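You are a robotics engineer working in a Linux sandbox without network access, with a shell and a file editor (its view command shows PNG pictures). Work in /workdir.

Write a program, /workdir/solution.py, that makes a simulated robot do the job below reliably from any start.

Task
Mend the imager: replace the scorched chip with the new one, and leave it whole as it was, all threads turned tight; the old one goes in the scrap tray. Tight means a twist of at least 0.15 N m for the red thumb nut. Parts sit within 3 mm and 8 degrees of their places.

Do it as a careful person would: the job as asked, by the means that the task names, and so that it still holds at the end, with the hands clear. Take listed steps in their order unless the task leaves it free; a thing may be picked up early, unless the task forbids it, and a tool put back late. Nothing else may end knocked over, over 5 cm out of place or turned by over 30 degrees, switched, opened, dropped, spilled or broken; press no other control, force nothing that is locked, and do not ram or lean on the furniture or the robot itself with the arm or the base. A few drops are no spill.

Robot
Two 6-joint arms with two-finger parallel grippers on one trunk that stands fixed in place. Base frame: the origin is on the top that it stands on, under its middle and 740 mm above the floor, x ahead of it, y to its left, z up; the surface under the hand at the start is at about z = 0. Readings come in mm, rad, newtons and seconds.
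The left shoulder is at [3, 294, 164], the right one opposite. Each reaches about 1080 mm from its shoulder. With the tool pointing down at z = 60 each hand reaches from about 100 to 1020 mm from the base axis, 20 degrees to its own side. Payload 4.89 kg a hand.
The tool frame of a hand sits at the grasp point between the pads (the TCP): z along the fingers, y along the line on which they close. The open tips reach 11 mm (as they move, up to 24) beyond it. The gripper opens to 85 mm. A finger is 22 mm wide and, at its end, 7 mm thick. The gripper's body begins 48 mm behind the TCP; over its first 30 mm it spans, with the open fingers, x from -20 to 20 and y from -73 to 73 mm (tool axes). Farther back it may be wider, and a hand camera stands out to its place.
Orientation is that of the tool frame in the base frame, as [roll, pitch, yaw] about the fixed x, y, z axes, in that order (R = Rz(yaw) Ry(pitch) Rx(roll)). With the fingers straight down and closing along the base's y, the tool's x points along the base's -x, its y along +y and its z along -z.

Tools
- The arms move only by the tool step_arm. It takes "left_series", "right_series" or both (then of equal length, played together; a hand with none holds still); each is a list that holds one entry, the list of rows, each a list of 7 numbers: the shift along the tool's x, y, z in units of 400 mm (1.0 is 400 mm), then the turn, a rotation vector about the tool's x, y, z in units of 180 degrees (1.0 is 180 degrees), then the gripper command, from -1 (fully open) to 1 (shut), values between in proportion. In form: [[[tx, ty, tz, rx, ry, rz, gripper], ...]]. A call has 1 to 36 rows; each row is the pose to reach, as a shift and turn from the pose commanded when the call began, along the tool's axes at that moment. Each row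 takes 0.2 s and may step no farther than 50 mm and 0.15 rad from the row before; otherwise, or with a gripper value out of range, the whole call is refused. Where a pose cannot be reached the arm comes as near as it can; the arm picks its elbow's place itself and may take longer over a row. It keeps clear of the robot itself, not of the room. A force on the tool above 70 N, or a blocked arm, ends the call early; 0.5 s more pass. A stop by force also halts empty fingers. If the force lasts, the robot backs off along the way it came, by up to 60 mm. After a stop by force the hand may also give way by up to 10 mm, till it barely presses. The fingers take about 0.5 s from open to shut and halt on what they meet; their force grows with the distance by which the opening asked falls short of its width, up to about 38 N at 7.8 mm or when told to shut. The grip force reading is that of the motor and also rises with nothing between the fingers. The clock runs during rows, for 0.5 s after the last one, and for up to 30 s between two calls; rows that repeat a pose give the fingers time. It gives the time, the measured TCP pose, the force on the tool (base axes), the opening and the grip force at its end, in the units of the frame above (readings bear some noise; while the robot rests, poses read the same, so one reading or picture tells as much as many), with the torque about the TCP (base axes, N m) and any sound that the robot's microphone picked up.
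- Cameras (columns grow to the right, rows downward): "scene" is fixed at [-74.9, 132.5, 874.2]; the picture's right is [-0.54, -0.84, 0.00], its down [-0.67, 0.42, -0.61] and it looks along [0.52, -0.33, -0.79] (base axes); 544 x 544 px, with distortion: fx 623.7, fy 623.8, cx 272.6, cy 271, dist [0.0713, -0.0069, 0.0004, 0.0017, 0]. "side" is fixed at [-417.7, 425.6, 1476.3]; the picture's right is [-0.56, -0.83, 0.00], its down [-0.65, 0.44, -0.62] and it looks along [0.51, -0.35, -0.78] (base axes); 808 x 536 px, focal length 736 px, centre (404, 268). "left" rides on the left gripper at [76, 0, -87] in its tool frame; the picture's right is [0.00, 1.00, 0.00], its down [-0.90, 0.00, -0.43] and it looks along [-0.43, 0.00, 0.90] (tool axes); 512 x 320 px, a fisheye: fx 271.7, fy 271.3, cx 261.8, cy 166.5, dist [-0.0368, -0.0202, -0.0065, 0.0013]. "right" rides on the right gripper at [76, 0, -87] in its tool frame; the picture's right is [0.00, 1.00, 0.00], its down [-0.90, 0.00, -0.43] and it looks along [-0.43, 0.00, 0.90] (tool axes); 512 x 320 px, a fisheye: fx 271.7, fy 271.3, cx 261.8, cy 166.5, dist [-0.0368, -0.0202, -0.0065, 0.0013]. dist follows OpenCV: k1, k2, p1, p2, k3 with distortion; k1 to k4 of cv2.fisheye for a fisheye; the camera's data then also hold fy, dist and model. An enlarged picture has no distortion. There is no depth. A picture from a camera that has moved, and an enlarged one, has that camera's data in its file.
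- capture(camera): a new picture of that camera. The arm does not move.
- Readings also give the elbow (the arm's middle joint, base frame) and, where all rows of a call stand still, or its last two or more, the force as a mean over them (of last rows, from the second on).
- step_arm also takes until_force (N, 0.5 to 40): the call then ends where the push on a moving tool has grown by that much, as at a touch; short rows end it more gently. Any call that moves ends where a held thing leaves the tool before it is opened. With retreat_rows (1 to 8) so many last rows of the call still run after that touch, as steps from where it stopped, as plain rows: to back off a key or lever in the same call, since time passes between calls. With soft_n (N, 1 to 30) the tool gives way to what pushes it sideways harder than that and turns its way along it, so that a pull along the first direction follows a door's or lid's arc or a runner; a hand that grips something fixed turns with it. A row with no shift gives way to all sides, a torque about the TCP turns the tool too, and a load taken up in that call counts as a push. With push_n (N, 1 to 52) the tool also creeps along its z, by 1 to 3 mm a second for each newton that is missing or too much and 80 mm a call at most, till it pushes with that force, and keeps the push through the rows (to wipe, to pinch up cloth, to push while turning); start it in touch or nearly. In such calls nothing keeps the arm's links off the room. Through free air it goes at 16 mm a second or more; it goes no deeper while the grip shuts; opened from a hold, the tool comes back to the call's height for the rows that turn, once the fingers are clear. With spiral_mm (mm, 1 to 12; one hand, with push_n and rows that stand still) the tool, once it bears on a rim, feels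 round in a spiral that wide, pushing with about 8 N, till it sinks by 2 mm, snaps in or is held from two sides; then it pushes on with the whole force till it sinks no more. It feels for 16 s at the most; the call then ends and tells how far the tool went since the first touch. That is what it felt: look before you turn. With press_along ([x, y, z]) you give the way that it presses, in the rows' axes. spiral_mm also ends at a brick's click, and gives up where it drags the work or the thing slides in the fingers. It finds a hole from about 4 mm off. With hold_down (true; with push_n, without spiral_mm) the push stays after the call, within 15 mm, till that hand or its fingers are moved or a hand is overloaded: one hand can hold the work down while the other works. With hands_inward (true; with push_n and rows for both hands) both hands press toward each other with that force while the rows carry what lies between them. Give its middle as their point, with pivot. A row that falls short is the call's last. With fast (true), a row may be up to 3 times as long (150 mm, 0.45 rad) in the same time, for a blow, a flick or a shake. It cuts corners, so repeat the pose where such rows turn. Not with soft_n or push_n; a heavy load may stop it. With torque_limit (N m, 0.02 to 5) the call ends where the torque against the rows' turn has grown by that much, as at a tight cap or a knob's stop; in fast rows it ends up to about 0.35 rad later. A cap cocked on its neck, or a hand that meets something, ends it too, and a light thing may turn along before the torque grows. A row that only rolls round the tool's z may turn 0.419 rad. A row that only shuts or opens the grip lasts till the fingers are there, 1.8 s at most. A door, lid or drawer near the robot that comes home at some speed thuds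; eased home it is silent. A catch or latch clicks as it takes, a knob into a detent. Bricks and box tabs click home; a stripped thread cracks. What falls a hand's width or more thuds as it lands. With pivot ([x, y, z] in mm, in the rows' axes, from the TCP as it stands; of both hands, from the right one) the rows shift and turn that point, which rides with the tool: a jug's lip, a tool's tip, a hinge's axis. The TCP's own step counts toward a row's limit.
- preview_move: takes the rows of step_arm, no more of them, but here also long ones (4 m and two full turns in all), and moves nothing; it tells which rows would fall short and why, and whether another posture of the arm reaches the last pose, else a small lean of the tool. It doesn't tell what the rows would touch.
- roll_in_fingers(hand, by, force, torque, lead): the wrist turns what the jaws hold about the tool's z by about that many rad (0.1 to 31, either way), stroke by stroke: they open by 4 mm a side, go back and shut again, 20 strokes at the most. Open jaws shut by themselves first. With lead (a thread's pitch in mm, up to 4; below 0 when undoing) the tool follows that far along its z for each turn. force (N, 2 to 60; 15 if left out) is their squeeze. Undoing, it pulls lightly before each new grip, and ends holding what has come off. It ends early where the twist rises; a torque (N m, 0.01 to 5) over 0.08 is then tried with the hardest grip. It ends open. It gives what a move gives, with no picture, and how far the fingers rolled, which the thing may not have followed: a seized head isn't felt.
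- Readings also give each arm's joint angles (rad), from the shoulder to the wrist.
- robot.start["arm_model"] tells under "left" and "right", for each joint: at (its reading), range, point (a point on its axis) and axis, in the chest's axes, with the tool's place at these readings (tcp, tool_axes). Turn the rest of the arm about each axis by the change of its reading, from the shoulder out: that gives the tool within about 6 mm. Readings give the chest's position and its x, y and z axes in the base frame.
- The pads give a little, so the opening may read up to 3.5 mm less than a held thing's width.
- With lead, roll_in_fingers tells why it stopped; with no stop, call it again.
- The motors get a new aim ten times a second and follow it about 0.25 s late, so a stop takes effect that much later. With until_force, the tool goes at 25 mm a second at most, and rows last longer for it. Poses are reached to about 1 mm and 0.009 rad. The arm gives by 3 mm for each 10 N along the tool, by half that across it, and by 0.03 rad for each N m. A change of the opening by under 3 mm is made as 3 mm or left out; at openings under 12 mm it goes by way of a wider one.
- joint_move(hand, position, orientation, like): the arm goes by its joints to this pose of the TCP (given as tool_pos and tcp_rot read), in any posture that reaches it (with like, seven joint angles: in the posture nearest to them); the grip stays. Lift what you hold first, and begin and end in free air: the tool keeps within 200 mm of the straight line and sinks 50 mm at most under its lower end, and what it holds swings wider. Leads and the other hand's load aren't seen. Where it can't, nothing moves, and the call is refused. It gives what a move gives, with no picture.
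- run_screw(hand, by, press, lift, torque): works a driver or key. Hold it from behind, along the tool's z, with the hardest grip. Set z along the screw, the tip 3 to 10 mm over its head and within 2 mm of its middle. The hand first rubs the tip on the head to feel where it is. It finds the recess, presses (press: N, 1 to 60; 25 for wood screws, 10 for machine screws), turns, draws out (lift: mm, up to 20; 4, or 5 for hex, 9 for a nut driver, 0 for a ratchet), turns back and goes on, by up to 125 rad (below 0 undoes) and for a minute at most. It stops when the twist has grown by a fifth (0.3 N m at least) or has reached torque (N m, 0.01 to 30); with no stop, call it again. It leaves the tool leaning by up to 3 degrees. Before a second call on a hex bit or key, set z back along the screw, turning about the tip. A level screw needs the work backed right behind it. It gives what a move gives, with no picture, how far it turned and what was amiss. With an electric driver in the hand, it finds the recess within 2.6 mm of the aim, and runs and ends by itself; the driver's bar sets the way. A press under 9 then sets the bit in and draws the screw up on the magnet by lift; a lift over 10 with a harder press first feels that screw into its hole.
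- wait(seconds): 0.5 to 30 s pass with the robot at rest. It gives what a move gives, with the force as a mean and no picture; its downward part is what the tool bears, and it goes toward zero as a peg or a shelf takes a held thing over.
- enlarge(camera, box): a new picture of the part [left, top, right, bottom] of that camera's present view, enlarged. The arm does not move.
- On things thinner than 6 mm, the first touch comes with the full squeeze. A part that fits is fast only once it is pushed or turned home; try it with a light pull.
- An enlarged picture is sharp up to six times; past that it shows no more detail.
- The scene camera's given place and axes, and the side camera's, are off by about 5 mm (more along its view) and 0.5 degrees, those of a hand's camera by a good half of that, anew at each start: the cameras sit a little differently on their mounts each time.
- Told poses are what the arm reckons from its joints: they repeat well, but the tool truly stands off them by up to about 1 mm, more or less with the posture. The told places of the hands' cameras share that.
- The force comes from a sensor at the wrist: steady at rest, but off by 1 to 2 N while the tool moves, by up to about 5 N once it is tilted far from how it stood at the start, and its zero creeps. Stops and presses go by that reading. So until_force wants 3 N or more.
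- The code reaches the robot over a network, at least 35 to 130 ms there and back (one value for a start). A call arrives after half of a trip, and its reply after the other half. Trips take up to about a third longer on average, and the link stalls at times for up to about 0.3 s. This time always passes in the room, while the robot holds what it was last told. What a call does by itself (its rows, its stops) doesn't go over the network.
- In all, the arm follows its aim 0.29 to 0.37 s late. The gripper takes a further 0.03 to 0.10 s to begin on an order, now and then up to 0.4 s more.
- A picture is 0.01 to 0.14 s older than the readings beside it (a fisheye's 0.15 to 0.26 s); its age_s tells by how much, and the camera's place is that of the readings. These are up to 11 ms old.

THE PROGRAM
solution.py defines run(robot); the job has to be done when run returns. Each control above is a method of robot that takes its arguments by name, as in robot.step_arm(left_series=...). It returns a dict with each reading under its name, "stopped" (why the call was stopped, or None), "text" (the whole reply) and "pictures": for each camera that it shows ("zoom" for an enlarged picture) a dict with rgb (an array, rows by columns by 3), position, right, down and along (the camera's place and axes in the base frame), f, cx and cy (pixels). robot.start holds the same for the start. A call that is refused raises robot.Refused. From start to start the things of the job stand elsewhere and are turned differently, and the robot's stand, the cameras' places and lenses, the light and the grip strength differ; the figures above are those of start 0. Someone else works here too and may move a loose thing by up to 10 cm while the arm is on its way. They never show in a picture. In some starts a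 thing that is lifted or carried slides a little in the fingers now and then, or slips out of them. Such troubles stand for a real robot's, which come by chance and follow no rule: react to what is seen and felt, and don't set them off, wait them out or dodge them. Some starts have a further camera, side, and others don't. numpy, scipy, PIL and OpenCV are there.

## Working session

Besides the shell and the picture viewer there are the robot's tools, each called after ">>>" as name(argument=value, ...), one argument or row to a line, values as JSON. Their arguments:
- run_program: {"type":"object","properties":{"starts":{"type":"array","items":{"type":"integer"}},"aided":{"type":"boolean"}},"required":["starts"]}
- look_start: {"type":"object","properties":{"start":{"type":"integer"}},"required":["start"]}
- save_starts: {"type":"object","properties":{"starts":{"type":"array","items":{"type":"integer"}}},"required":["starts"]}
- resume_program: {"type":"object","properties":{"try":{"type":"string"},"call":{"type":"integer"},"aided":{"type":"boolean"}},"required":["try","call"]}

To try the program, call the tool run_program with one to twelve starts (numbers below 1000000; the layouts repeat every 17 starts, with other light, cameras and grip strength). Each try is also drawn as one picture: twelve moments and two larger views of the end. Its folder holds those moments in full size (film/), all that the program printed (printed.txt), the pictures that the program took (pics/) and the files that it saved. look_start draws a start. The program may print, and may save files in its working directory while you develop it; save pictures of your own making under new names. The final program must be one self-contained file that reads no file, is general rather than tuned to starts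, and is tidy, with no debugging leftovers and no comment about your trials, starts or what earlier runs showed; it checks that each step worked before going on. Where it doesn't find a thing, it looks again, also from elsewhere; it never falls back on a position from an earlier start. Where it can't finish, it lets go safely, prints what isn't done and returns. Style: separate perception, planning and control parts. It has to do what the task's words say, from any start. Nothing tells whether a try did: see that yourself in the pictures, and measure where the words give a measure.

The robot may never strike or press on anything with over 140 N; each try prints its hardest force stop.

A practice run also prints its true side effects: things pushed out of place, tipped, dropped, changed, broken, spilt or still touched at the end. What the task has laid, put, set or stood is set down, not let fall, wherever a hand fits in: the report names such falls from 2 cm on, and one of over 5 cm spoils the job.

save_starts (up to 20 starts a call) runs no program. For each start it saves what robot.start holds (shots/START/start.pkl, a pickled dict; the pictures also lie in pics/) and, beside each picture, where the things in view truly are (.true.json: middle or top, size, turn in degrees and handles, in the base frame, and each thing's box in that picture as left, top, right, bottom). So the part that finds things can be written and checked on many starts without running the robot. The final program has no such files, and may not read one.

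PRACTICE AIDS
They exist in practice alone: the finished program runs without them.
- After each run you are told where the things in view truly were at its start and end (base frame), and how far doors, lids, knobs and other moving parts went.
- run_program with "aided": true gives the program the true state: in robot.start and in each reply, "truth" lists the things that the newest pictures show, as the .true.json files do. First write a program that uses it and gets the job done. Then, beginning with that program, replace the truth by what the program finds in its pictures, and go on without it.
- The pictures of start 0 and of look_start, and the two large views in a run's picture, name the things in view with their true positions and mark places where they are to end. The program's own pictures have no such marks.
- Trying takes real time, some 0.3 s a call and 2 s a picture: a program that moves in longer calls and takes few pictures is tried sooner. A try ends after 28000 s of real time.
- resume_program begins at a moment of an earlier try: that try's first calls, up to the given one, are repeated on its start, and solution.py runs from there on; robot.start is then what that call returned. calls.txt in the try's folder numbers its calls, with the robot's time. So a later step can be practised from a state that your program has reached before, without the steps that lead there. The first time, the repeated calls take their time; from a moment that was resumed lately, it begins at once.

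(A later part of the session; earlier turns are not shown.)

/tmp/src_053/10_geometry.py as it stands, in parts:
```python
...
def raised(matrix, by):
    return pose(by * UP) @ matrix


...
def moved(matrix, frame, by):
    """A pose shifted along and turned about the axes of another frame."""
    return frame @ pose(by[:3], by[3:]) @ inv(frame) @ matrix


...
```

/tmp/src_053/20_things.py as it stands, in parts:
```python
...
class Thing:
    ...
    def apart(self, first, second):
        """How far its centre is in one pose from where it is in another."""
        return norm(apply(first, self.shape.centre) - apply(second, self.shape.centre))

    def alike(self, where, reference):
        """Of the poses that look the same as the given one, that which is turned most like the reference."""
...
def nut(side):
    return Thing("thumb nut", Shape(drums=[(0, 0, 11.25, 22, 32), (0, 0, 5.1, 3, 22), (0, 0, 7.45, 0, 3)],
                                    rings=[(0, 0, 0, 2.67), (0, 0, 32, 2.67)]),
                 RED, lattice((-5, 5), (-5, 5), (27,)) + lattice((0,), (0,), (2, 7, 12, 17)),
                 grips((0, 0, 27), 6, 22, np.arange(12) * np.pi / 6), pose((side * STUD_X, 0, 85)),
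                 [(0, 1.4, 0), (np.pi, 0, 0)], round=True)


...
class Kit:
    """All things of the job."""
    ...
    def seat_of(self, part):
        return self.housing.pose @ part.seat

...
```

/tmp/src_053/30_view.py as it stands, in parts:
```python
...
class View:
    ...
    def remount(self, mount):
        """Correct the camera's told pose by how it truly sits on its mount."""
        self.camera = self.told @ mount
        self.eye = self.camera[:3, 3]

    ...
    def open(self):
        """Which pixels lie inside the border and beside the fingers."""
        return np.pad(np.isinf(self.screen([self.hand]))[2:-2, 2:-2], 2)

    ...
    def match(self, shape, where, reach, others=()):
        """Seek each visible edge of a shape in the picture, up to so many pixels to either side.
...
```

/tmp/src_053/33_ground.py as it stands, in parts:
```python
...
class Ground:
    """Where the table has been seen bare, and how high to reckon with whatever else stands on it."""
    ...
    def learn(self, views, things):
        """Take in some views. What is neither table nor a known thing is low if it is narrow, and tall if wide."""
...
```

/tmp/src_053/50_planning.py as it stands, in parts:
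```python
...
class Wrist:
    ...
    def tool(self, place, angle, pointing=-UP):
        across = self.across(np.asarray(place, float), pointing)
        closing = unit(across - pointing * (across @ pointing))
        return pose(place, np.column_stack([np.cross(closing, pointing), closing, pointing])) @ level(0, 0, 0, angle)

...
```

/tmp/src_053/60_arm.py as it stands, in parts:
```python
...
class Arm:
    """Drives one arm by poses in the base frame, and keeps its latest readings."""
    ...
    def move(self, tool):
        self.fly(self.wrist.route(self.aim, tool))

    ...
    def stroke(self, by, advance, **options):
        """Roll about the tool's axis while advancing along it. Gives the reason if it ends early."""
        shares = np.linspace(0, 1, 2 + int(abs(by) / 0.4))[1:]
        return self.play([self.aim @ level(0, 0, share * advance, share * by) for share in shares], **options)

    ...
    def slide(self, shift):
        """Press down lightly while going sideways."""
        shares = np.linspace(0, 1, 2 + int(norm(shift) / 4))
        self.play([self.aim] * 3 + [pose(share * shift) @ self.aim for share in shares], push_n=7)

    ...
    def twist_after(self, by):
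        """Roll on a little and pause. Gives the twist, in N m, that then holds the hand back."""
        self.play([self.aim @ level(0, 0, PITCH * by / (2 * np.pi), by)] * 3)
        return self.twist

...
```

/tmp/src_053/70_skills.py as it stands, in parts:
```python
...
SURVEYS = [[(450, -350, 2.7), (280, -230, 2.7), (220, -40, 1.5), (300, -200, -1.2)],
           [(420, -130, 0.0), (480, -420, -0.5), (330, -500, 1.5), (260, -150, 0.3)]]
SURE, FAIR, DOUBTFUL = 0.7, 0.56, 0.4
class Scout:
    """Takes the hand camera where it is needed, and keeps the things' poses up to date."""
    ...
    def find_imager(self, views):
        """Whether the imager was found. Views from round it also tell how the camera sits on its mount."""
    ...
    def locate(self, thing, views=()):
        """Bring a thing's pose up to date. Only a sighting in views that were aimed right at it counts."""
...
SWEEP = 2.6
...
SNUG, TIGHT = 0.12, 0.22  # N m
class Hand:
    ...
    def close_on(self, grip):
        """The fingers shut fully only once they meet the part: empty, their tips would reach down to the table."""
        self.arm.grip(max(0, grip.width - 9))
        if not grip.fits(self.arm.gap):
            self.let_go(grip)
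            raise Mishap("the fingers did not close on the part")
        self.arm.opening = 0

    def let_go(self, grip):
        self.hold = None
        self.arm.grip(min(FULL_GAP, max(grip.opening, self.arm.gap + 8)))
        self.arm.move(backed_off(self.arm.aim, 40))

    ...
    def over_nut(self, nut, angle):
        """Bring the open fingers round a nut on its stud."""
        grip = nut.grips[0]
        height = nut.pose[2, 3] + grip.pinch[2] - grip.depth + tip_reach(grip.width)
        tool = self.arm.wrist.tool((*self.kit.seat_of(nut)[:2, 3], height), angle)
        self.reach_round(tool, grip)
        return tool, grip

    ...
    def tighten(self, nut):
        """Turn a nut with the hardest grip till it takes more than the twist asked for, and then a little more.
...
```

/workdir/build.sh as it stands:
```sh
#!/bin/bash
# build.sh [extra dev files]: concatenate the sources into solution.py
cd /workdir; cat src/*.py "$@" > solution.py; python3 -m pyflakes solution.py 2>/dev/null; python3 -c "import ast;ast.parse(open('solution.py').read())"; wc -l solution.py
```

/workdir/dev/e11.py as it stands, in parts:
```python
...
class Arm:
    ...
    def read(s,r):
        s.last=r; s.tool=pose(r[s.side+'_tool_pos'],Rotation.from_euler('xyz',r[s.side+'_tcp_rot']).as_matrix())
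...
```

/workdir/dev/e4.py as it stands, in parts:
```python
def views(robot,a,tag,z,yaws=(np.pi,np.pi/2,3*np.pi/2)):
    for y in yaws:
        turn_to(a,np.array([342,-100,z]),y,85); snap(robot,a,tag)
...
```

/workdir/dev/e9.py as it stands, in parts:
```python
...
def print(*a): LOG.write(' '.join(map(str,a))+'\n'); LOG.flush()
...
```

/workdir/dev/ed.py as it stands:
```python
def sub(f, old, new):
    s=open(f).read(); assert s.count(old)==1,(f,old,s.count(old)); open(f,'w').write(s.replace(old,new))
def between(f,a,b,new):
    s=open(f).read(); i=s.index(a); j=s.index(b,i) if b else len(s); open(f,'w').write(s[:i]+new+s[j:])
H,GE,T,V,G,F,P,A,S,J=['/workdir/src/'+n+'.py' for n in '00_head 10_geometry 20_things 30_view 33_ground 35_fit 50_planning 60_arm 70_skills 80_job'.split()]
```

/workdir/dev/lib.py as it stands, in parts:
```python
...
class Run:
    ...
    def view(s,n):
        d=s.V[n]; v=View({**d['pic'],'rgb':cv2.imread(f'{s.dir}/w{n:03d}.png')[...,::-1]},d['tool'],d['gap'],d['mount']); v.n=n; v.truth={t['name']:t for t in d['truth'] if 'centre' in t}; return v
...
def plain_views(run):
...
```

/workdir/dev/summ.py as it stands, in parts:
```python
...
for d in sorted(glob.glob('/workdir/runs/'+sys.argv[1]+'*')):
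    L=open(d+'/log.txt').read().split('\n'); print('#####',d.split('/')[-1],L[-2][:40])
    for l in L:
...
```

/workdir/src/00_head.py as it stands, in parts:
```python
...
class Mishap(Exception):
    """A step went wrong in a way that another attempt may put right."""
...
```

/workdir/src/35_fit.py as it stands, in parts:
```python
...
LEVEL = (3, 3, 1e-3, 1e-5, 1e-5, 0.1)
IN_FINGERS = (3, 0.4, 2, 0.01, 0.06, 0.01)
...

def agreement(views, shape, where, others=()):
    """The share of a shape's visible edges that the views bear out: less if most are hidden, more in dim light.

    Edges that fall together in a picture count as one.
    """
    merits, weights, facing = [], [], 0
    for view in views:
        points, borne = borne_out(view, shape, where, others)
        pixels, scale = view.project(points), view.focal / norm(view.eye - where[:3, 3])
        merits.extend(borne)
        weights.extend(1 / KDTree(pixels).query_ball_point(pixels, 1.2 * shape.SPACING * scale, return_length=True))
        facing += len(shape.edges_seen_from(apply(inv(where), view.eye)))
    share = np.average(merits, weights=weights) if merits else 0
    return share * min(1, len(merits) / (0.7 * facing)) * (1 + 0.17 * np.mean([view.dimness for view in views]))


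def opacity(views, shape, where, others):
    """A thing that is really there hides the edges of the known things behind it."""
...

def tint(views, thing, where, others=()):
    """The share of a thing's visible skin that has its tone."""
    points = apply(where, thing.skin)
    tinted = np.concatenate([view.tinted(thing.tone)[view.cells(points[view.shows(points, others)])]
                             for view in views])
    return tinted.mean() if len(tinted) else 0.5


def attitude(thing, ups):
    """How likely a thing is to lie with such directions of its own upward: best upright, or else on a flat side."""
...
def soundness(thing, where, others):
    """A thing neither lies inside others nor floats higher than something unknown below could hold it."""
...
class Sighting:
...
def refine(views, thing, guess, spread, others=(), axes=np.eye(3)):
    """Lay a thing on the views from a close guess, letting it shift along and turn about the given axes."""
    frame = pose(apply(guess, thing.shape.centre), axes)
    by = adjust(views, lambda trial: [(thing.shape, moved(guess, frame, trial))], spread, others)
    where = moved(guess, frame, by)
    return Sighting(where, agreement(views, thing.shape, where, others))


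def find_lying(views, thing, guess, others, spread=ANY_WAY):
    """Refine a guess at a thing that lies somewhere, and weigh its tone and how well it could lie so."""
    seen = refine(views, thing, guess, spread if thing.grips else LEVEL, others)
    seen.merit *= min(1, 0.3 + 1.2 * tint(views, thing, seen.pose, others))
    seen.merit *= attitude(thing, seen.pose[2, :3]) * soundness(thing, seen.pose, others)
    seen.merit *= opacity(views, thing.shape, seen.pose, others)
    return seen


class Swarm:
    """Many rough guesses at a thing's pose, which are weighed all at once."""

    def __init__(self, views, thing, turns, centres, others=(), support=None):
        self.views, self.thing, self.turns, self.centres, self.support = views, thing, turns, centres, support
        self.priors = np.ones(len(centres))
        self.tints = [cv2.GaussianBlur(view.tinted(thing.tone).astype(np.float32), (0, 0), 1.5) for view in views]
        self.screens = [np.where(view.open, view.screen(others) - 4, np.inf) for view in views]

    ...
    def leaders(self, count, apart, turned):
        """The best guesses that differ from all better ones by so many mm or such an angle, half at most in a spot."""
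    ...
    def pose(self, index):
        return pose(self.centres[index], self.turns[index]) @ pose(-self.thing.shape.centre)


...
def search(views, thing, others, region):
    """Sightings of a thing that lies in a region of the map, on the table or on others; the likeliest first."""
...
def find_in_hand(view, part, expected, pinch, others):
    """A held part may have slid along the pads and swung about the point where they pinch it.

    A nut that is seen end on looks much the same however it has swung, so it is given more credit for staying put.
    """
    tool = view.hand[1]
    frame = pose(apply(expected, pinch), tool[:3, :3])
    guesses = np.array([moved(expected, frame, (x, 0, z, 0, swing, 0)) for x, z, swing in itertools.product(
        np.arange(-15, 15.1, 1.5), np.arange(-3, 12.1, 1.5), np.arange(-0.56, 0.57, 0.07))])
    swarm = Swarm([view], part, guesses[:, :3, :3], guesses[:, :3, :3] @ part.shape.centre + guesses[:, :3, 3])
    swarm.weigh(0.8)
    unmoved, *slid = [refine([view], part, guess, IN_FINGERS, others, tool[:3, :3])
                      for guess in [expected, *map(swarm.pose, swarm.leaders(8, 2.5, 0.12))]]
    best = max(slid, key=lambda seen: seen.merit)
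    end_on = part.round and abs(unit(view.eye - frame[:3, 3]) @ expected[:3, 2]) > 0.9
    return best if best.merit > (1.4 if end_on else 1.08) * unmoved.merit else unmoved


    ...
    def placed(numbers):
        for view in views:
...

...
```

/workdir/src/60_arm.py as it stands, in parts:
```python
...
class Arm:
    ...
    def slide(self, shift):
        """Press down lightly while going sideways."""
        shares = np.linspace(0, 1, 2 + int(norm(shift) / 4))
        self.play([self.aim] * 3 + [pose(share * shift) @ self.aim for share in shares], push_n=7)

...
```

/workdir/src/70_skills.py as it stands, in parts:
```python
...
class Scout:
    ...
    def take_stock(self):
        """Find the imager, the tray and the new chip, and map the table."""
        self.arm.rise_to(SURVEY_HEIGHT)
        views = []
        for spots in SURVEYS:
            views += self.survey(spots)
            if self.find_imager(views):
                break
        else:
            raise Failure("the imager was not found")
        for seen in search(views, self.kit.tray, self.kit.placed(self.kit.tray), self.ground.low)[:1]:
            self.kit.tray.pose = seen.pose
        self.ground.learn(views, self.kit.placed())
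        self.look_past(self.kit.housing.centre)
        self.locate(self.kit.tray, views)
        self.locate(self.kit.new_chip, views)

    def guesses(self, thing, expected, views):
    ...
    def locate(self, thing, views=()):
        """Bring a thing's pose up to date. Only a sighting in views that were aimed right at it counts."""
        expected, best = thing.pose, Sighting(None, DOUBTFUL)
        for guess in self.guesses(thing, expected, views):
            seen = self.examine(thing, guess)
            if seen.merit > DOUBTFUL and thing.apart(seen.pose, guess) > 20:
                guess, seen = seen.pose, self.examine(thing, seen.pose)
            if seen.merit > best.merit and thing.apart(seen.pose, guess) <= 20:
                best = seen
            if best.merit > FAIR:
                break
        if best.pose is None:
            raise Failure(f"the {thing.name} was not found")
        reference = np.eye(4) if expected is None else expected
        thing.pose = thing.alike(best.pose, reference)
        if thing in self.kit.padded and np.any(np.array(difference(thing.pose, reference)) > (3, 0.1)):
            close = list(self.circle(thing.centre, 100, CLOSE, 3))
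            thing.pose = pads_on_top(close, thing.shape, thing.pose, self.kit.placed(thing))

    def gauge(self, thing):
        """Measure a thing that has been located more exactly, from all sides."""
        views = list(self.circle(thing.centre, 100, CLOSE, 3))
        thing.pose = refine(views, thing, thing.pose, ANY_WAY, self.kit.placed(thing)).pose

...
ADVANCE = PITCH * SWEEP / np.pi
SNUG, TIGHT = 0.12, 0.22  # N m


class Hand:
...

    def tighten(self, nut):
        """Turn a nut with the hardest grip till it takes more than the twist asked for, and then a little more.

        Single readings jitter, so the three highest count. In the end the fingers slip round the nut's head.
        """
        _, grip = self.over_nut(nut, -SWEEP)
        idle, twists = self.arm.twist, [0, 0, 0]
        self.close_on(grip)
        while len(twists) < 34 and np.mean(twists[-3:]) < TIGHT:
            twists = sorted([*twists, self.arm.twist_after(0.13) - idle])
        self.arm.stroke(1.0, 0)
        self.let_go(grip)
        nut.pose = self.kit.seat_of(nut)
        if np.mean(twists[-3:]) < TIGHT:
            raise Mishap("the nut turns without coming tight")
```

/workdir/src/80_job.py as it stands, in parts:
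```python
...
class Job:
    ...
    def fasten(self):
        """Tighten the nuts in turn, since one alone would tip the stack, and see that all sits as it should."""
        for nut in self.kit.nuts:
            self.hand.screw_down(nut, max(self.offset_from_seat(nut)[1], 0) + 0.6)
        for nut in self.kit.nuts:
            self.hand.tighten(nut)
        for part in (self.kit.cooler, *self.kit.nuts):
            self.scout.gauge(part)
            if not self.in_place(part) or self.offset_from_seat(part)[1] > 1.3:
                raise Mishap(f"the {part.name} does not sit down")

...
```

View /workdir/pics/a.png

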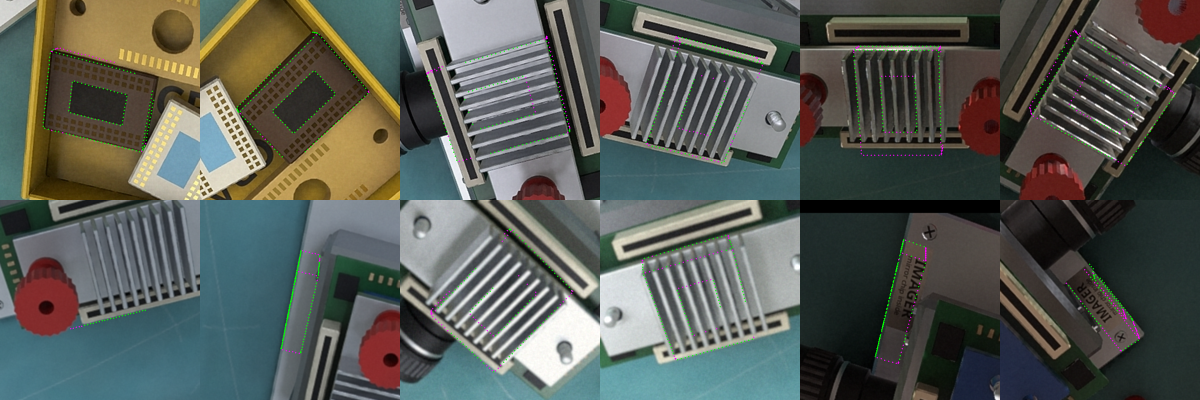

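```bash
cd /workdir && cat > dev/tmp2.py <<'E'
exec(open('/workdir/dev/ed.py').read())
sub(S, '''        """Bring a thing's pose up to date. Only a sighting in views that were aimed right at it counts."""
''', '''        """Bring a thing's pose up to date. Only a sighting in views that were aimed right at it counts.

        The new chip has much the tone of bare metal, so it takes more to be sure of it.
        """
''')
sub(S, "            if best.merit > FAIR:\n", "            if best.merit > (SURE if thing is self.kit.new_chip else FAIR):\n")
E
python3 dev/tmp2.py; cat > dev/t_rank.py <<'E'
exec(open('/workdir/dev/lib.py').read())
cv2.setNumThreads(1)
PL={1011:(123,-272),1012:(222,-331),1013:(114,-267),1014:(411,-457),1015:(234,-338),1016:(214,-385),1017:(231,-198),1018:(224,-259),1019:(435,-447),1020:(271,-152),1021:(344,-358),1022:(132,-237),1023:(174,-108),1024:(179,-55),1025:(109,-293),1026:(250,-391)}
def sets():
    for s,xy in PL.items(): yield s,xy,lambda s=s:[m() for m in plain_views(f"{'047' if s<1019 else '053'}_start{s}")[:8]]
    for d in sorted(glob.glob('/workdir/runs/04[346]*')):
        r=Run(d.split('/')[-1])
        if r.V[4]['poses'][0] is not None: yield d[-4:],next(v['poses'][2] for v in r.V if v['poses'][2] is not None)[:2,3],lambda r=r:[r.view(n) for n in range(8)]
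for tag,xy,get in list(sets())[int(sys.argv[1])::2]:
    V=get()
    for v in V: v.remount(np.eye(4))
    kit=Kit(); g=Ground(np.array([60,-420.])); sc=Scout(None,kit,g,None); sc.circle=lambda *a:V[4:8]
    ok=sc.find_imager(V[:4])
    if not ok: print(tag,'NO IMAGER'); continue
    conf=min(agreement(V[4:8],p.shape,p.pose,kit.placed(p)) for p in [kit.board,*kit.nuts]); wh=agreement(V[:4],kit.whole.shape,kit.housing.pose)
    kit.tray.pose=search(V,kit.tray,kit.placed(kit.tray),g.low)[0].pose; g.learn(V,kit.placed()); out=f'{tag} im {wh:.2f} {conf:.2f} tray {kit.tray.pose[:2,3].round()}'
    for vs in (V,V[:4]):
        places=[]
        for s in search(vs,kit.new_chip,kit.placed(kit.new_chip),g.low):
            if all(kit.new_chip.apart(s.pose,p.pose)>30 for p in places): places.append(s)
        out+=' | '+' '.join(f"{'*'*int(norm(p.pose[:2,3]-xy)<25)}{p.merit*100:.0f}" for p in places[:4])
    print(out,flush=True)
E
(timeout 570 python3 dev/t_rank.py 0 > /tmp/r0.txt 2>&1 &) ; timeout 570 python3 dev/t_rank.py 1 > /tmp/r1.txt 2>&1; sleep 8; cat /tmp/r?.txt
```

```text
1011 im 0.79 0.70 tray [ 414. -273.] | *85 4 | *84 26
1013 im 0.80 0.75 tray [ 378. -238.] | *67 17 4 | *83 27 16
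1015 im 0.79 0.80 tray [ 449. -308.] | *79 12 11 | *86 21 10
1017 im 0.69 0.68 tray [ 124. -258.] | *84 15 2 | *82 29
1019 im 0.86 0.74 tray [ 449. -309.] | *24 17 9 | *49 25 9 6
1021 im 0.76 0.78 tray [ 379. -238.] | *60 18 | *87 21 4
1023 im 0.78 0.78 tray [ 449. -306.] | *82 15 2 | *77 24 22
1025 im 0.78 0.78 tray [ 413. -272.] | *65 8 8 3 | *78 25
rt12 im 0.86 0.70 tray [ 449. -308.] | *75 16 | *83 26 23
t303 im 0.77 0.75 tray [ 123. -258.] | *86 13 5 | *84 27 9 9
t400 im 0.77 0.76 tray [ 449. -308.] | *82 7 6 | *90 27 13 12
t402 im 0.75 0.67 tray [ 448. -308.] | *34 5 3 | *68 27 13
t404 im 0.77 0.76 tray [ 449. -309.] | *60 12 10 4 | *76 17 6
t406 im 0.78 0.80 tray [ 374. -314.] | *58 16 5 | *82 25
t408 im 0.77 0.82 tray [ 399. -335.] | *90 16 | *92 27
t410 im 0.76 0.79 tray [ 449. -238.] | *68 10 6 | *84 33 25 20
1010 im 0.73 0.72 tray [ 387. -264.] | *43 16 4 | *68 16
t305 im 0.73 0.72 tray [ 450. -307.] | *41 8 5 | *76 25 17 4
t316 im 0.71 0.66 tray [ 379. -237.] | *62 14 10 4 | *69 23 4
1012 im 0.78 0.83 tray [ 449. -307.] | *80 19 8 2 | *88 19 16
1014 im 0.72 0.74 tray [ 450. -308.] | *32 18 | *63 25 24 3
1016 im 0.79 0.82 tray [ 449. -307.] | *58 15 | *59 26 25
1018 im 0.81 0.79 tray [ 373. -316.] | *59 16 15 | *81 33 16
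1020 im 0.76 0.75 tray [ 400. -335.] | *88 19 10 | *82 25 16 14
1022 im 0.77 0.77 tray [ 449. -238.] | *67 13 | *83 37 26
1024 im 0.75 0.76 tray [ 388. -273.] | *75 14 12 | *83 22 11
1026 im 0.79 0.81 tray [ 448. -237.] | *40 24 20 | *79 27 28 25
t221 im 0.75 0.66 tray [ 401. -336.] | *87 15 3 | *83 16 13
t313 im 0.81 0.72 tray [ 387. -266.] | *40 15 13 | *71 24 24
t401 im 0.74 0.78 tray [ 378. -237.] | *66 18 | *80 25 19 3
t403 im 0.80 0.82 tray [ 448. -308.] | *80 8 3 | *88 26 16 12
t405 im 0.70 0.75 tray [ 123. -259.] | *84 11 6 3 | *86 26 24
t407 im 0.78 0.79 tray [ 449. -308.] | *37 11 10 3 | *72 25 5
t409 im 0.69 0.73 tray [ 379. -236.] | *53 12 12 | *84 28 16 12
1004 im 0.71 0.75 tray [ 378. -237.] | *56 12 4 3 | *81 25 24
t224 im 0.73 0.72 tray [ 448. -308.] | *81 15 5 | *78 24 6
t314 im 0.73 0.73 tray [ 414. -272.] | *78 11 5 | *78 25 22
t330 im 0.76 0.71 tray [ 386. -263.] | *33 11 3 3 | *69 19
```

```bash
cd /workdir && cat > dev/tmp2.py <<'E'
exec(open('/workdir/dev/ed.py').read())
sub(S, "        self.locate(self.kit.new_chip, views)\n", "        self.locate(self.kit.new_chip, views[:len(SURVEYS[0])])\n")
E
python3 dev/tmp2.py; cat > dev/t_hand.py <<'E'
exec(open('/workdir/dev/lib.py').read())
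import re
cv2.setNumThreads(1); new=agreement
s=open('/tmp/src_053/35_fit.py').read(); exec(s[s.index('def agreement'):s.index('def tint')]); old=agreement
for d in sorted(glob.glob('/workdir/runs/04[346]*'))[int(sys.argv[1])::2]:
    R=Run(d.split('/')[-1]); name=None
    for l in open(d+'/log.txt'):
        if m:=re.search(r'examine -> (.*?) w\d',l): name=m[1]
        if m:=re.search(r'choose_grasp -> (\(.*?\)) play (\d+) .* turn (\S+) tool \[(\S+) (\S+) (\S+)',l): ch=m; held=None
        if m:=re.search(r'find_in_hand -> w(\d+)',l):
            n=int(m[1]); v=R.view(n); k=R.kit(n); tool=v.hand[1]
            if 'ch' not in globals() or ch is None: continue
            if held is None:
                part=min((t for t in k.all if t.name==name and t.grips),key=lambda t:norm(t.centre-tool[:3,3]),default=None)
                if part is None or norm(part.centre-tool[:3,3])>50: ch=None; continue
                held=inv(tool)@part.pose; idx=k.all.index(part)
            part=k.all[idx]; res=[]
            if part.name!=name: continue
            for agreement in (old,new): res.append(find_in_hand(v,part,tool@held,eval(ch[1]),k.placed(part)))
            a,b=res; slid=part.apart(a.pose,tool@held); held=inv(tool)@part.alike(a.pose,tool@held)
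            print(name.replace(' ','_'),f'{a.merit:.2f} {b.merit:.2f} {part.apart(a.pose,b.pose):.1f} {slid:.1f}',d[-13:],n,flush=True)
    ch=None
E
(timeout 570 python3 dev/t_hand.py 0 > /tmp/h0.txt 2>&1 &) ; timeout 570 python3 dev/t_hand.py 1 > /tmp/h1.txt 2>&1; sleep 5; cat /tmp/h?.txt | awk '{n[$1]++; if(!($1 in a)||$2<a[$1])a[$1]=$2; if(!($1 in b)||$3<b[$1])b[$1]=$3; if($5>2)s[$1]++; if($4>0.3)d[$1]++} END{for(k in n)print k,n[k],"min old",a[k],"new",b[k],"slid",s[k]+0,"differ",d[k]+0}'; cat /tmp/h?.txt | awk '$4>0.3' | head
```

```text
cooler 90 min old 0.85 new 0.84 slid 3 differ 0
new_chip 77 min old 0.66 new 0.67 slid 2 differ 0
contact_frame 91 min old 0.76 new 0.70 slid 0 differ 0
backing_plate 76 min old 0.59 new 0.53 slid 2 differ 0
driver_board 91 min old 0.70 new 0.70 slid 6 differ 0
thumb_nut 109 min old 0.51 new 0.46 slid 0 differ 0
scorched_chip 46 min old 0.57 new 0.55 slid 8 differ 2
scorched_chip 0.74 0.81 5.3 1.3 /044_start403 43
scorched_chip 0.75 0.70 4.6 3.8 /044_start405 45
```

```bash
cd /workdir && grep -h -B2 -A1 "find_in_hand -> w43 " runs/044_start403/log.txt | cut -c1-170; grep -h -B2 -A1 "find_in_hand -> w45 " runs/044_start405/log.txt | cut -c1-170; cat /tmp/h?.txt | sort -k3,3 | head -5
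```

```text
 489.3 examine -> scorched chip w42 [241.5 -182.2 52.4 yaw -45 tilt 2.8] m 0.84 err [-0.4 -0.4  0.2] T yaw -45.0 tilt 0 
 489.3 choose_grasp -> (0, 0, 6) play 16 clash -3.0 turn 3.1 tool [241.3 -182.5 78.8 yaw 135 tilt 0.0v] q7 1.2 cpu 3.9
 500.3  find_in_hand -> w43 m 0.73 d [ 0.1  0.1 -0.6] [-0.     0.02  -0.001] err [-0.7  0.2  0.9] T yaw -45.0 tilt 0 
 504.0 choose_target -> [448.5 -308.1 4.0 yaw -15 tilt 0.0] False tool [448.3 -308.1 30.2 yaw 165 tilt 1.2v] 
 501.2 examine -> scorched chip w44 [171.0 -112.3 52.2 yaw -45 tilt 2.1] m 0.77 err [ 0.1 -0.5  0.1] T yaw -45.0 tilt 0 
 501.2 choose_grasp -> (0, 0, 6) play 16 clash -3.0 turn 3.1 tool [171.7 -113.4 81.2 yaw 135 tilt 22.9v] q7 1.2 
 511.2  find_in_hand -> w45 m 0.75 d [-2.4 -0.4  3.4] [ 0.001 -0.112 -0.002] err [ 0.6 -1.4 -3.7] T yaw -45.0 tilt 0 
 515.3  preview no right hand would fall short: row 11, 12, 13 (row 11: the arm would meet the robot's body; short by 18.0 mm and 0.0 rad; another posture of the arm reac
thumb_nut 0.54 0.46 0.0 0.5 /044_start409 88
thumb_nut 0.56 0.46 0.0 0.7 s/043_start12 94
thumb_nut 0.57 0.47 0.0 0.2 /043_start402 76
thumb_nut 0.52 0.48 0.0 0.5 /043_start402 88
thumb_nut 0.55 0.48 0.0 0.6 /046_start314 81
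```

```bash
cd /workdir && cat > dev/tmp2.py <<'E'
exec(open('/workdir/dev/ed.py').read())
sub(F, 'def agreement(views, shape, where, others=()):', 'def agreement(views, shape, where, others=(), apart=0.0):')
sub(F, '    Edges that fall together in a picture count as one.\n', '    Edge points that do not look so many mm apart in a picture count as one.\n')
sub(F, '1.2 * shape.SPACING * scale', 'apart * scale')
sub(F, '''    where = moved(guess, frame, by)
    return Sighting(where, agreement(views, thing.shape, where, others))
''', '''    return moved(guess, frame, by)
''')
between(F, '    seen = refine(views, thing, guess, spread if', 'class Swarm', '''    where = refine(views, thing, guess, spread if thing.grips else LEVEL, others)
    merit = agreement(views, thing.shape, where, others, apart=1.8) * opacity(views, thing.shape, where, others)
    merit *= min(1, 0.3 + 1.2 * tint(views, thing, where, others))
    return Sighting(where, merit * attitude(thing, where[2, :3]) * soundness(thing, where, others))


''')
sub(F, '''    unmoved, *slid = [refine([view], part, guess, IN_FINGERS, others, tool[:3, :3])
                      for guess in [expected, *map(swarm.pose, swarm.leaders(8, 2.5, 0.12))]]
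''', '''    fits = [refine([view], part, guess, IN_FINGERS, others, tool[:3, :3])
            for guess in [expected, *map(swarm.pose, swarm.leaders(8, 2.5, 0.12))]]
    unmoved, *slid = [Sighting(where, agreement([view], part.shape, where, others)) for where in fits]
''')
sub(S, 'ANY_WAY, self.kit.placed(thing)).pose', 'ANY_WAY, self.kit.placed(thing))')
E
python3 dev/tmp2.py; grep -n "refine(" src/*.py | cut -c1-140; awk 'length > 120' src/*.py; sed -n '/^def borne_out/,/^def tint/p' src/35_fit.py; (timeout 300 python3 dev/t_rank.py 0 > /tmp/r0.txt 2>&1 &) ; timeout 300 python3 dev/t_hand.py 1 > /tmp/h1.txt 2>&1; awk '{n++; if($4>0.3||($2-$3)^2>0.0004)d++} END{print n,"in-hand views, differing:",d+0}' /tmp/h1.txt; sleep 20; grep -c "| \*.*| \*" /tmp/r0.txt; wc -l < /tmp/r0.txt; ./build.sh dev/wrap.py
```

```text
src/35_fit.py:106:def refine(views, thing, guess, spread, others=(), axes=np.eye(3)):
src/35_fit.py:115:    where = refine(views, thing, guess, spread if thing.grips else LEVEL, others)
src/35_fit.py:247:    fits = [refine([view], part, guess, IN_FINGERS, others, tool[:3, :3])
src/70_skills.py:151:        thing.pose = refine(views, thing, thing.pose, ANY_WAY, self.kit.placed(thing))
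def borne_out(view, shape, where, others):
    """The visible edge points of a shape, and how surely the view shows an edge right at each."""
    points, _, _, offsets, clear = view.match(shape, where, 2, others)
    return apply(where, points), clear * (np.abs(offsets) < 1.6)


def agreement(views, shape, where, others=(), apart=0.0):
    """The share of a shape's visible edges that the views bear out: less if most are hidden, more in dim light.

    Edge points that do not look so many mm apart in a picture count as one.
    """
    merits, weights, facing = [], [], 0
    for view in views:
        points, borne = borne_out(view, shape, where, others)
        pixels, scale = view.project(points), view.focal / norm(view.eye - where[:3, 3])
        merits.extend(borne)
        weights.extend(1 / KDTree(pixels).query_ball_point(pixels, apart * scale, return_length=True))
        facing += len(shape.edges_seen_from(apply(inv(where), view.eye)))
    share = np.average(merits, weights=weights) if merits else 0
    return share * min(1, len(merits) / (0.7 * facing)) * (1 + 0.17 * np.mean([view.dimness for view in views]))


def opacity(views, shape, where, others):
    """A thing that is really there hides the edges of the known things behind it."""
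    back, showing = inv(where), []
    for view, (k, (other, there)) in itertools.product(views, enumerate(others)):
        if norm(apply(back @ there, other.centre) - shape.centre) < other.radius + shape.radius:
            points, borne = borne_out(view, other, there, others[:k] + others[k + 1:])
            showing.extend(borne[shape.hides(apply(back, points), apply(back, view.eye), margin=0.5)])
    return min(1, 1.3 - sum(showing) / (len(showing) + 100))


def tint(views, thing, where, others=()):
287 in-hand views, differing: 0
11
11
2017 solution.py
```

>>> run_program(
  starts=[1019,1012,316,1008],
  aided=true,
)

```text
start 1019: the program ran to its end; ended at 1223 s after 691 calls; force stops 0; side effects: none; picture: runs/054_start1019/film.png
truly, at the start (base frame, mm): new chip middle [435.0, -447.0, 5.0], turned 3.0 degrees; chip driver board middle [242.0, -182.0, 76.0], turned -45.0 degrees; backing plate middle [242.0, -182.0, 76.0], turned -45.0 degrees; finned chip cooler middle [242.0, -182.0, 90.0], turned -45.0 degrees; red thumb nut middle [216.0, -156.0, 101.0], turned -45.0 degrees; red thumb nut middle [268.0, -209.0, 101.0], turned -45.0 degrees; scrap tray top [449.0, -308.0, 4.0], turned -45.0 degrees; imager leaflet middle [329.0, 14.0, 133.0], turned -57.0 degrees; chip carrier middle [346.0, -382.0, 6.0], turned -45.0 degrees; scrap tray middle [449.0, -308.0, 13.0], turned -45.0 degrees
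truly, at the end (base frame, mm): new chip middle [242.0, -183.0, 57.0], turned -45.0 degrees; chip driver board middle [242.0, -182.0, 77.0], turned -45.0 degrees; backing plate middle [242.0, -182.0, 76.0], turned -45.0 degrees; finned chip cooler middle [242.0, -182.0, 90.0], turned -45.0 degrees; red thumb nut middle [216.0, -156.0, 101.0], turned 119.0 degrees; red thumb nut middle [268.0, -209.0, 101.0], turned 90.0 degrees; scorched chip middle [450.0, -309.0, 9.0], turned -15.0 degrees; scrap tray top [449.0, -308.0, 4.0], turned -45.0 degrees; imager leaflet middle [329.0, 14.0, 133.0], turned -57.0 degrees; chip carrier middle [346.0, -383.0, 6.0], turned -45.0 degrees; scrap tray middle [449.0, -308.0, 13.0], turned -45.0 degrees
contact frame: the part slipped out of the fingers; trying again
The imager is mended.

start 1012: the program ran to its end; ended at 1380 s after 780 calls; force stops 0; side effects: none; picture: runs/054_start1012/film.png
truly, at the start (base frame, mm): new chip middle [222.0, -331.0, 5.0], turned 100.0 degrees; chip driver board middle [242.0, -182.0, 76.0], turned -45.0 degrees; backing plate middle [242.0, -182.0, 76.0], turned -45.0 degrees; finned chip cooler middle [242.0, -182.0, 90.0], turned -45.0 degrees; red thumb nut middle [216.0, -156.0, 101.0], turned -45.0 degrees; red thumb nut middle [268.0, -209.0, 101.0], turned -45.0 degrees; scrap tray top [449.0, -308.0, 4.0], turned -45.0 degrees; imager leaflet middle [398.0, 57.0, 133.0], turned -32.0 degrees; chip carrier middle [346.0, -382.0, 6.0], turned -45.0 degrees; scrap tray middle [449.0, -308.0, 13.0], turned -45.0 degrees
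truly, at the end (base frame, mm): new chip middle [242.0, -183.0, 57.0], turned 135.0 degrees; chip driver board middle [242.0, -182.0, 77.0], turned -46.0 degrees; backing plate middle [242.0, -182.0, 76.0], turned -45.0 degrees; finned chip cooler middle [242.0, -182.0, 90.0], turned -45.0 degrees; red thumb nut middle [216.0, -156.0, 101.0], turned 108.0 degrees; red thumb nut middle [268.0, -209.0, 101.0], turned 70.0 degrees; scorched chip middle [450.0, -307.0, 9.0], turned -15.0 degrees; scrap tray top [449.0, -308.0, 4.0], turned -45.0 degrees; imager leaflet middle [398.0, 57.0, 133.0], turned -32.0 degrees; chip carrier middle [346.0, -382.0, 6.0], turned -45.0 degrees; scrap tray middle [449.0, -308.0, 13.0], turned -45.0 degrees
new chip: the fingers did not close on the part; trying again
backing plate: the part slipped out of the fingers; trying again
backing plate: the part slipped out of the fingers; trying again
The imager is mended.

start 316: the program ran to its end; ended at 1350 s after 804 calls; force stops 0; side effects: none; picture: runs/054_start316/film.png
truly, at the start (base frame, mm): new chip middle [114.0, -267.0, 5.0], turned 64.0 degrees; chip driver board middle [171.0, -112.0, 76.0], turned -45.0 degrees; backing plate middle [171.0, -112.0, 76.0], turned -45.0 degrees; finned chip cooler middle [171.0, -112.0, 90.0], turned -45.0 degrees; red thumb nut middle [145.0, -86.0, 101.0], turned -45.0 degrees; red thumb nut middle [197.0, -138.0, 101.0], turned -45.0 degrees; scorched chip middle [171.0, -112.0, 57.0], turned -45.0 degrees; scrap tray top [378.0, -237.0, 4.0], turned -45.0 degrees; imager leaflet middle [422.0, 23.0, 133.0], turned -35.0 degrees; scrap tray middle [378.0, -237.0, 13.0], turned -45.0 degrees
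truly, at the end (base frame, mm): new chip middle [172.0, -112.0, 57.0], turned 135.0 degrees; chip driver board middle [171.0, -112.0, 77.0], turned -45.0 degrees; backing plate middle [172.0, -112.0, 76.0], turned -45.0 degrees; finned chip cooler middle [171.0, -111.0, 90.0], turned -45.0 degrees; red thumb nut middle [145.0, -86.0, 101.0], turned 62.0 degrees; red thumb nut middle [197.0, -138.0, 101.0], turned -14.0 degrees; scorched chip middle [360.0, -218.0, 9.0], turned 165.0 degrees; scrap tray top [378.0, -237.0, 4.0], turned -45.0 degrees; imager leaflet middle [422.0, 23.0, 133.0], turned -35.0 degrees; chip carrier middle [276.0, -311.0, 6.0], turned -45.0 degrees; scrap tray middle [378.0, -237.0, 13.0], turned -45.0 degrees
scorched chip: something is in the way where the part was to go; trying again
cooler: the fingers did not close on the part; trying again
turn the thumb nuts tight: the nut turns without coming tight; trying again
turn the thumb nuts tight: the nut turns without coming tight; trying again
The imager is mended.

start 1008: the program ran to its end; ended at 1584 s after 901 calls; force stops 1, the hardest at 70 N; side effects: none; picture: runs/054_start1008/film.png
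truly, at the start (base frame, mm): new chip middle [109.0, -293.0, 5.0], turned 121.0 degrees; chip driver board middle [206.0, -147.0, 76.0], turned -45.0 degrees; backing plate middle [206.0, -147.0, 76.0], turned -45.0 degrees; finned chip cooler middle [206.0, -147.0, 90.0], turned -45.0 degrees; red thumb nut middle [180.0, -121.0, 101.0], turned -45.0 degrees; red thumb nut middle [233.0, -173.0, 101.0], turned -45.0 degrees; scrap tray top [414.0, -272.0, 4.0], turned -45.0 degrees; scrap tray middle [414.0, -272.0, 13.0], turned -45.0 degrees; imager leaflet middle [261.0, 85.0, 133.0], turned -31.0 degrees; chip carrier middle [311.0, -346.0, 6.0], turned -45.0 degrees
truly, at the end (base frame, mm): new chip middle [207.0, -147.0, 57.0], turned 135.0 degrees; chip driver board middle [206.0, -147.0, 77.0], turned -45.0 degrees; backing plate middle [206.0, -147.0, 76.0], turned -45.0 degrees; finned chip cooler middle [207.0, -147.0, 90.0], turned -45.0 degrees; red thumb nut middle [233.0, -173.0, 101.0], turned -9.0 degrees; red thumb nut middle [180.0, -121.0, 101.0], turned 93.0 degrees; scorched chip middle [408.0, -267.0, 9.0], turned 15.0 degrees; scrap tray top [408.0, -267.0, 4.0], turned -45.0 degrees; imager leaflet middle [261.0, 85.0, 133.0], turned -31.0 degrees; chip carrier middle [311.0, -346.0, 6.0], turned -45.0 degrees; scrap tray middle [408.0, -267.0, 13.0], turned -45.0 degrees
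backing plate: the part slipped out of the fingers; trying again
backing plate: the part slipped out of the fingers; trying again
thumb nut: something is in the way where the part was to go; trying again
thumb nut: the fingers met something on their way down; trying again
The imager is mended.
```

```bash
cd /workdir && sed -n '/== 15/,$p' runs/054_start316/log.txt | cut -c1-330; echo; grep -n "passed its limit" runs/054_start1008/log.txt | cut -c1-20; grep -v "preview no\| search \|look_past" runs/054_start1008/log.txt | grep -B9 -A12 "passed its limit" | cut -c1-165
```

```text
1062.3 == 15 turn the thumb nuts tight call 622
1088.6  # 636 STOP stopped in row 7 (right hand): the torque grew by the amount asked; th [197.8, -138.0, 130.4] gap 21.8 F [-0.2, 1.0, 0.7] 
1104.5  # 642 STOP stopped in row 10 (right hand): the torque grew by the amount asked; t [146.0, -85.4, 131.1] gap 21.1 F [-0.3, 0.8, 0.2] 
0.00 -0.08 -0.02 0.19 0.14 0.12 0.03 -0.05 -0.11 0.09 0.17 0.12 0.03 0.01 -0.15 -0.08 0.20 0.18 0.13 0.11 0.01 -0.07 0.08 0.18 0.17 0.12 0.05 -0.01 -0.08 0.19 0.18 1161.0  tighten !! the nut turns without coming tight
1161.0 == 15 turn the thumb nuts tight call 681
1174.8  # 686 STOP stopped in row 2 (right hand): the torque grew by the amount asked; th [197.4, -138.1, 130.8] gap 21.8 F [0.0, 0.1, 0.3] 
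1184.9  # 692 STOP stopped in row 3 (right hand): the torque grew by the amount asked; th [145.3, -85.5, 131.5] gap 21.1 F [0.3, 1.1, 0.8] 
0.24 0.22 0.14 -0.02 0.04 0.03 0.06 0.02 0.01 0.03 0.02 0.05 0.04 0.04 0.04 0.04 0.06 0.02 0.03 0.05 0.06 0.07 0.05 0.04 0.03 0.06 0.06 0.08 0.07 0.14 0.12 0.13 0.14 0.13 1252.4  tighten !! the nut turns without coming tight
1252.4 == 15 turn the thumb nuts tight call 740
1266.5  # 745 STOP stopped in row 2 (right hand): the torque grew by the amount asked; th [197.4, -137.9, 130.6] gap 21.8 F [-0.5, 0.3, 0.7] 
1276.1  # 751 STOP stopped in row 3 (right hand): the torque grew by the amount asked; th [145.2, -85.6, 130.2] gap 21.1 F [0.3, 0.4, 0.8] 
0.28 0.18 0.18 0.06 -0.10 0.23 0.01 -0.13 0.26 0.29 0.23 1327.9 gauge -> cooler [171.3 -111.6 78.9 yaw -45 tilt 0.5] err [ 0.3 -0.7 -1.1] T yaw -45.0 tilt 0 
1338.0 gauge -> thumb nut [197.4 -137.7 85.0 yaw -45 tilt 0.3] err [ 0.4  0.2 -0. ] T yaw -14.0 tilt 0 
1348.5 gauge -> thumb nut [145.3 -85.5 85.2 yaw -46 tilt 0.2] err [0.3 0.5 0.2] T yaw 62.0 tilt 0 
1349.9 END 63.565311901

172: 901.9 # 522 STO
 865.8 examine -> thumb nut w96 [245.0 -247.5 7.4 yaw 106 tilt 80.7] m 0.74 err [-0.4  0.2 -0.1] T yaw -51.0 tilt 80 
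 865.8 choose_grasp -> (0, 0, 27) play 7 clash 2.8 turn 1.0 tool [275.4 -236.8 31.8 yaw -116 tilt 41.7v] q7 -0.9 cpu 3.5
 865.8 choose_drag -> [256.6 -236.8 38.6 yaw 159 tilt 0.0v] [281.0 -250.5 33.7 yaw 159 tilt 0.0v] 
 876.6 # 508 STOP stopped in row 8 (right hand): the force on the tool changed by as muc [257.2, -236.7, 45.2] gap 0.0 F [0.6, 0.0, 0.9] 
 879.7 # 509 STOP  [281.1, -250.5, 39.4] gap 0.0 F [-0.1, 0.0, 0.2] 
 887.2 examine -> thumb nut w98 [255.1 -254.8 7.4 yaw 25 tilt 79.9] m 0.77 err [ 0.5 -0.2  0.2] T yaw -32.0 tilt 80 
 887.2 choose_grasp -> (0, 0, 27) play 7 clash 1.8 turn 1.0 tool [282.4 -238.4 32.6 yaw -106 tilt 40.0v] q7 -0.9 cpu 3.9
 887.2 choose_drag -> [264.5 -242.2 38.9 yaw -65 tilt 0.0v] [346.2 -148.9 33.7 yaw -65 tilt 0.0v] 
 896.1 # 521 STOP stopped in row 8 (right hand): the force on the tool changed by as muc [264.1, -242.3, 45.0] gap 0.0 F [0.9, -0.2, 1.5] 
 901.9 # 522 STOP stopped in row 26 (right hand): the force on the tool passed its limit [315.4, -183.4, 23.8] gap 0.0 F [1.1, -0.1, 0.5] 
 909.7 examine -> thumb nut w100 [351.5 -174.1 32.2 yaw -61 tilt 0.2v] m 0.71  
 916.4 examine -> thumb nut w102 [351.5 -174.1 32.7 yaw -61 tilt 0.1v] m 0.72  
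 924.4 choose_grasp -> (0, 0, 27) play 16 clash -1.2 turn 5.2 tool [358.2 -179.3 26.7 yaw -38 tilt 42.6v] q7 -2.6 
 941.0  find_in_hand -> w104 m 0.61 d [-8.5  0.5  6.9] [ 0.002  0.066 -0.002]  
 944.0 choose_target -> [495.2 -202.1 7.3 yaw -111 tilt 80.2] False tool [490.9 -201.5 29.1 yaw 165 tilt 53.5v] 
 949.8  find_in_hand -> w105 m 0.70 d [10.5 -0.7 -7.1] [ 0.003 -0.059 -0.003]  
 954.7  # 550 STOP stopped in row 13 (right hand): the force on the tool changed by as mu [490.8, -201.3, 22.3] gap 21.1 F [3.2, 3.4, 1.3] 
 954.7  put !! something is in the way where the part was to go
 955.8 choose_target -> [526.0 -138.0 32.0 yaw 105 tilt 0.0v] False tool [532.8 -139.9 27.1 yaw -15 tilt 42.9v] 
 962.1  find_in_hand -> w106 m 0.77 d [ 0.1  0.  -0.3] [ 0.002 -0.014 -0.001]  
 977.4 examine -> thumb nut w108 [526.6 -138.0 31.9 yaw 105 tilt 0.1v] m 0.73  
 977.4 choose_grasp -> (0, 0, 27) play 16 clash -0.4 turn 2.1 tool [541.7 -142.0 22.4 yaw 165 tilt 59.6v] q7 0.2 cpu 3.1
```

```bash
cd /workdir && cat > dev/tmp2.py <<'E'
exec(open('/workdir/dev/ed.py').read())
sub(S, "SNUG, TIGHT = 0.12, 0.22  # N m\n", "SNUG = 0.12  # N m\nTIGHT = (0.22, 0.22, 0.19, 0.17)  # N m: the more sweeps a nut has had, the less margin its readings need\n")
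between(S, "    def tighten(self, nut):", None, '''    def tighten(self, nut, twist):
        """Turn a nut with the hardest grip till it takes a twist, and then a little more. Gives whether it took it.

        Single readings jitter, so the three highest count. In the end the fingers slip round the nut's head.
        """
        _, grip = self.over_nut(nut, -SWEEP)
        idle, twists = self.arm.twist, [0, 0, 0]
        self.close_on(grip)
        while len(twists) < 34 and np.mean(twists[-3:]) < twist:
            twists = sorted([*twists, self.arm.twist_after(0.13) - idle])
        self.arm.stroke(1.0, 0)
        self.let_go(grip)
        nut.pose = self.kit.seat_of(nut)
        return np.mean(twists[-3:]) >= twist


''')
sub(J, '''        for nut in self.kit.nuts:
            self.hand.tighten(nut)
''', '''        loose = self.kit.nuts
        for twist in TIGHT:
            loose = [nut for nut in loose if not self.hand.tighten(nut, twist)]
        if loose:
            raise Mishap("a nut turns without coming tight")
''')
sub(A, "for share in shares], push_n=7)", "for share in shares], push_n=7, until_force=25)")
sub(A, '"""Press down lightly while going sideways."""', '"""Press down lightly while going sideways, unless something bars the way."""')
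E
python3 dev/tmp2.py; awk 'length > 120' src/*.py; python3 - <<'E'
import glob,re
n=[]
for f in sorted(glob.glob('/workdir/runs/0[45]*/log.txt')):
    for l in open(f):
        m=re.match(r'((?:-?0\.\d\d )+)',l)
        if m: v=list(map(float,m[1].split())); n.append(f"{f.split('start')[1].split('/')[0]}:{len(v)}/{max(v)}")
print(' '.join(n))
E
cat > dev/tmp.py <<'E'


def _run(robot):
    a = Arm(robot, "right"); a.opening = 0
    a.slide(np.array([81.7, 93.3, 0]))
    print(a.tool[:3, 3], a.force)
    a.move(raised(a.aim, 40))
E
./build.sh dev/wrap.py dev/tmp.py
```

```text
12:21/0.29 221:17/0.37 303:22/0.35 313:27/0.32 400:23/0.36 401:42/0.27 402:16/0.27 403:19/0.36 404:21/0.37 405:20/0.34 406:29/0.28 407:40/0.33 408:15/0.38 409:31/0.3 410:18/0.29 1004:20/0.33 1010:32/0.29 224:22/0.34 305:18/0.35 314:19/0.33 316:20/0.36 330:11/0.42 334:22/0.38 1018:12/0.44 1018:19/0.37 1018:11/0.36 1008:14/0.35 1012:9/0.44 1019:18/0.35 316:31/0.2 316:34/0.24 316:11/0.29
2027 solution.py
```

>>> resume_program(
  try="054_start1008",
  call=521,
  aided=true,
)

```text
start 1008: the program ran to its end; ended at 903 s after 2 calls; force stops 1, the hardest at 70 N; side effects: none; picture: runs/055_start1008/film.png
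truly, at the start (base frame, mm): new chip middle [109.0, -293.0, 5.0], turned 121.0 degrees; chip driver board middle [206.0, -147.0, 76.0], turned -45.0 degrees; backing plate middle [206.0, -147.0, 76.0], turned -45.0 degrees; finned chip cooler middle [206.0, -147.0, 90.0], turned -45.0 degrees; red thumb nut middle [180.0, -121.0, 101.0], turned -45.0 degrees; red thumb nut middle [233.0, -173.0, 101.0], turned -45.0 degrees; scrap tray top [414.0, -272.0, 4.0], turned -45.0 degrees; scrap tray middle [414.0, -272.0, 13.0], turned -45.0 degrees; imager leaflet middle [261.0, 85.0, 133.0], turned -31.0 degrees; chip carrier middle [311.0, -346.0, 6.0], turned -45.0 degrees
truly, at the end (base frame, mm): 
[ 315.4 -183.7   23.9] [1.1, -0.1, 0.5]
```

```bash
cd /workdir && cut -c1-200 runs/055_start1008/log.txt | head
```

```text
 901.9 # 1 STOP stopped in row 26 (right hand): the force on the tool passed its limit [315.4, -183.7, 23.9] gap 0.0 F [1.1, -0.1, 0.5] 
 903.4 END 0.67008177
```

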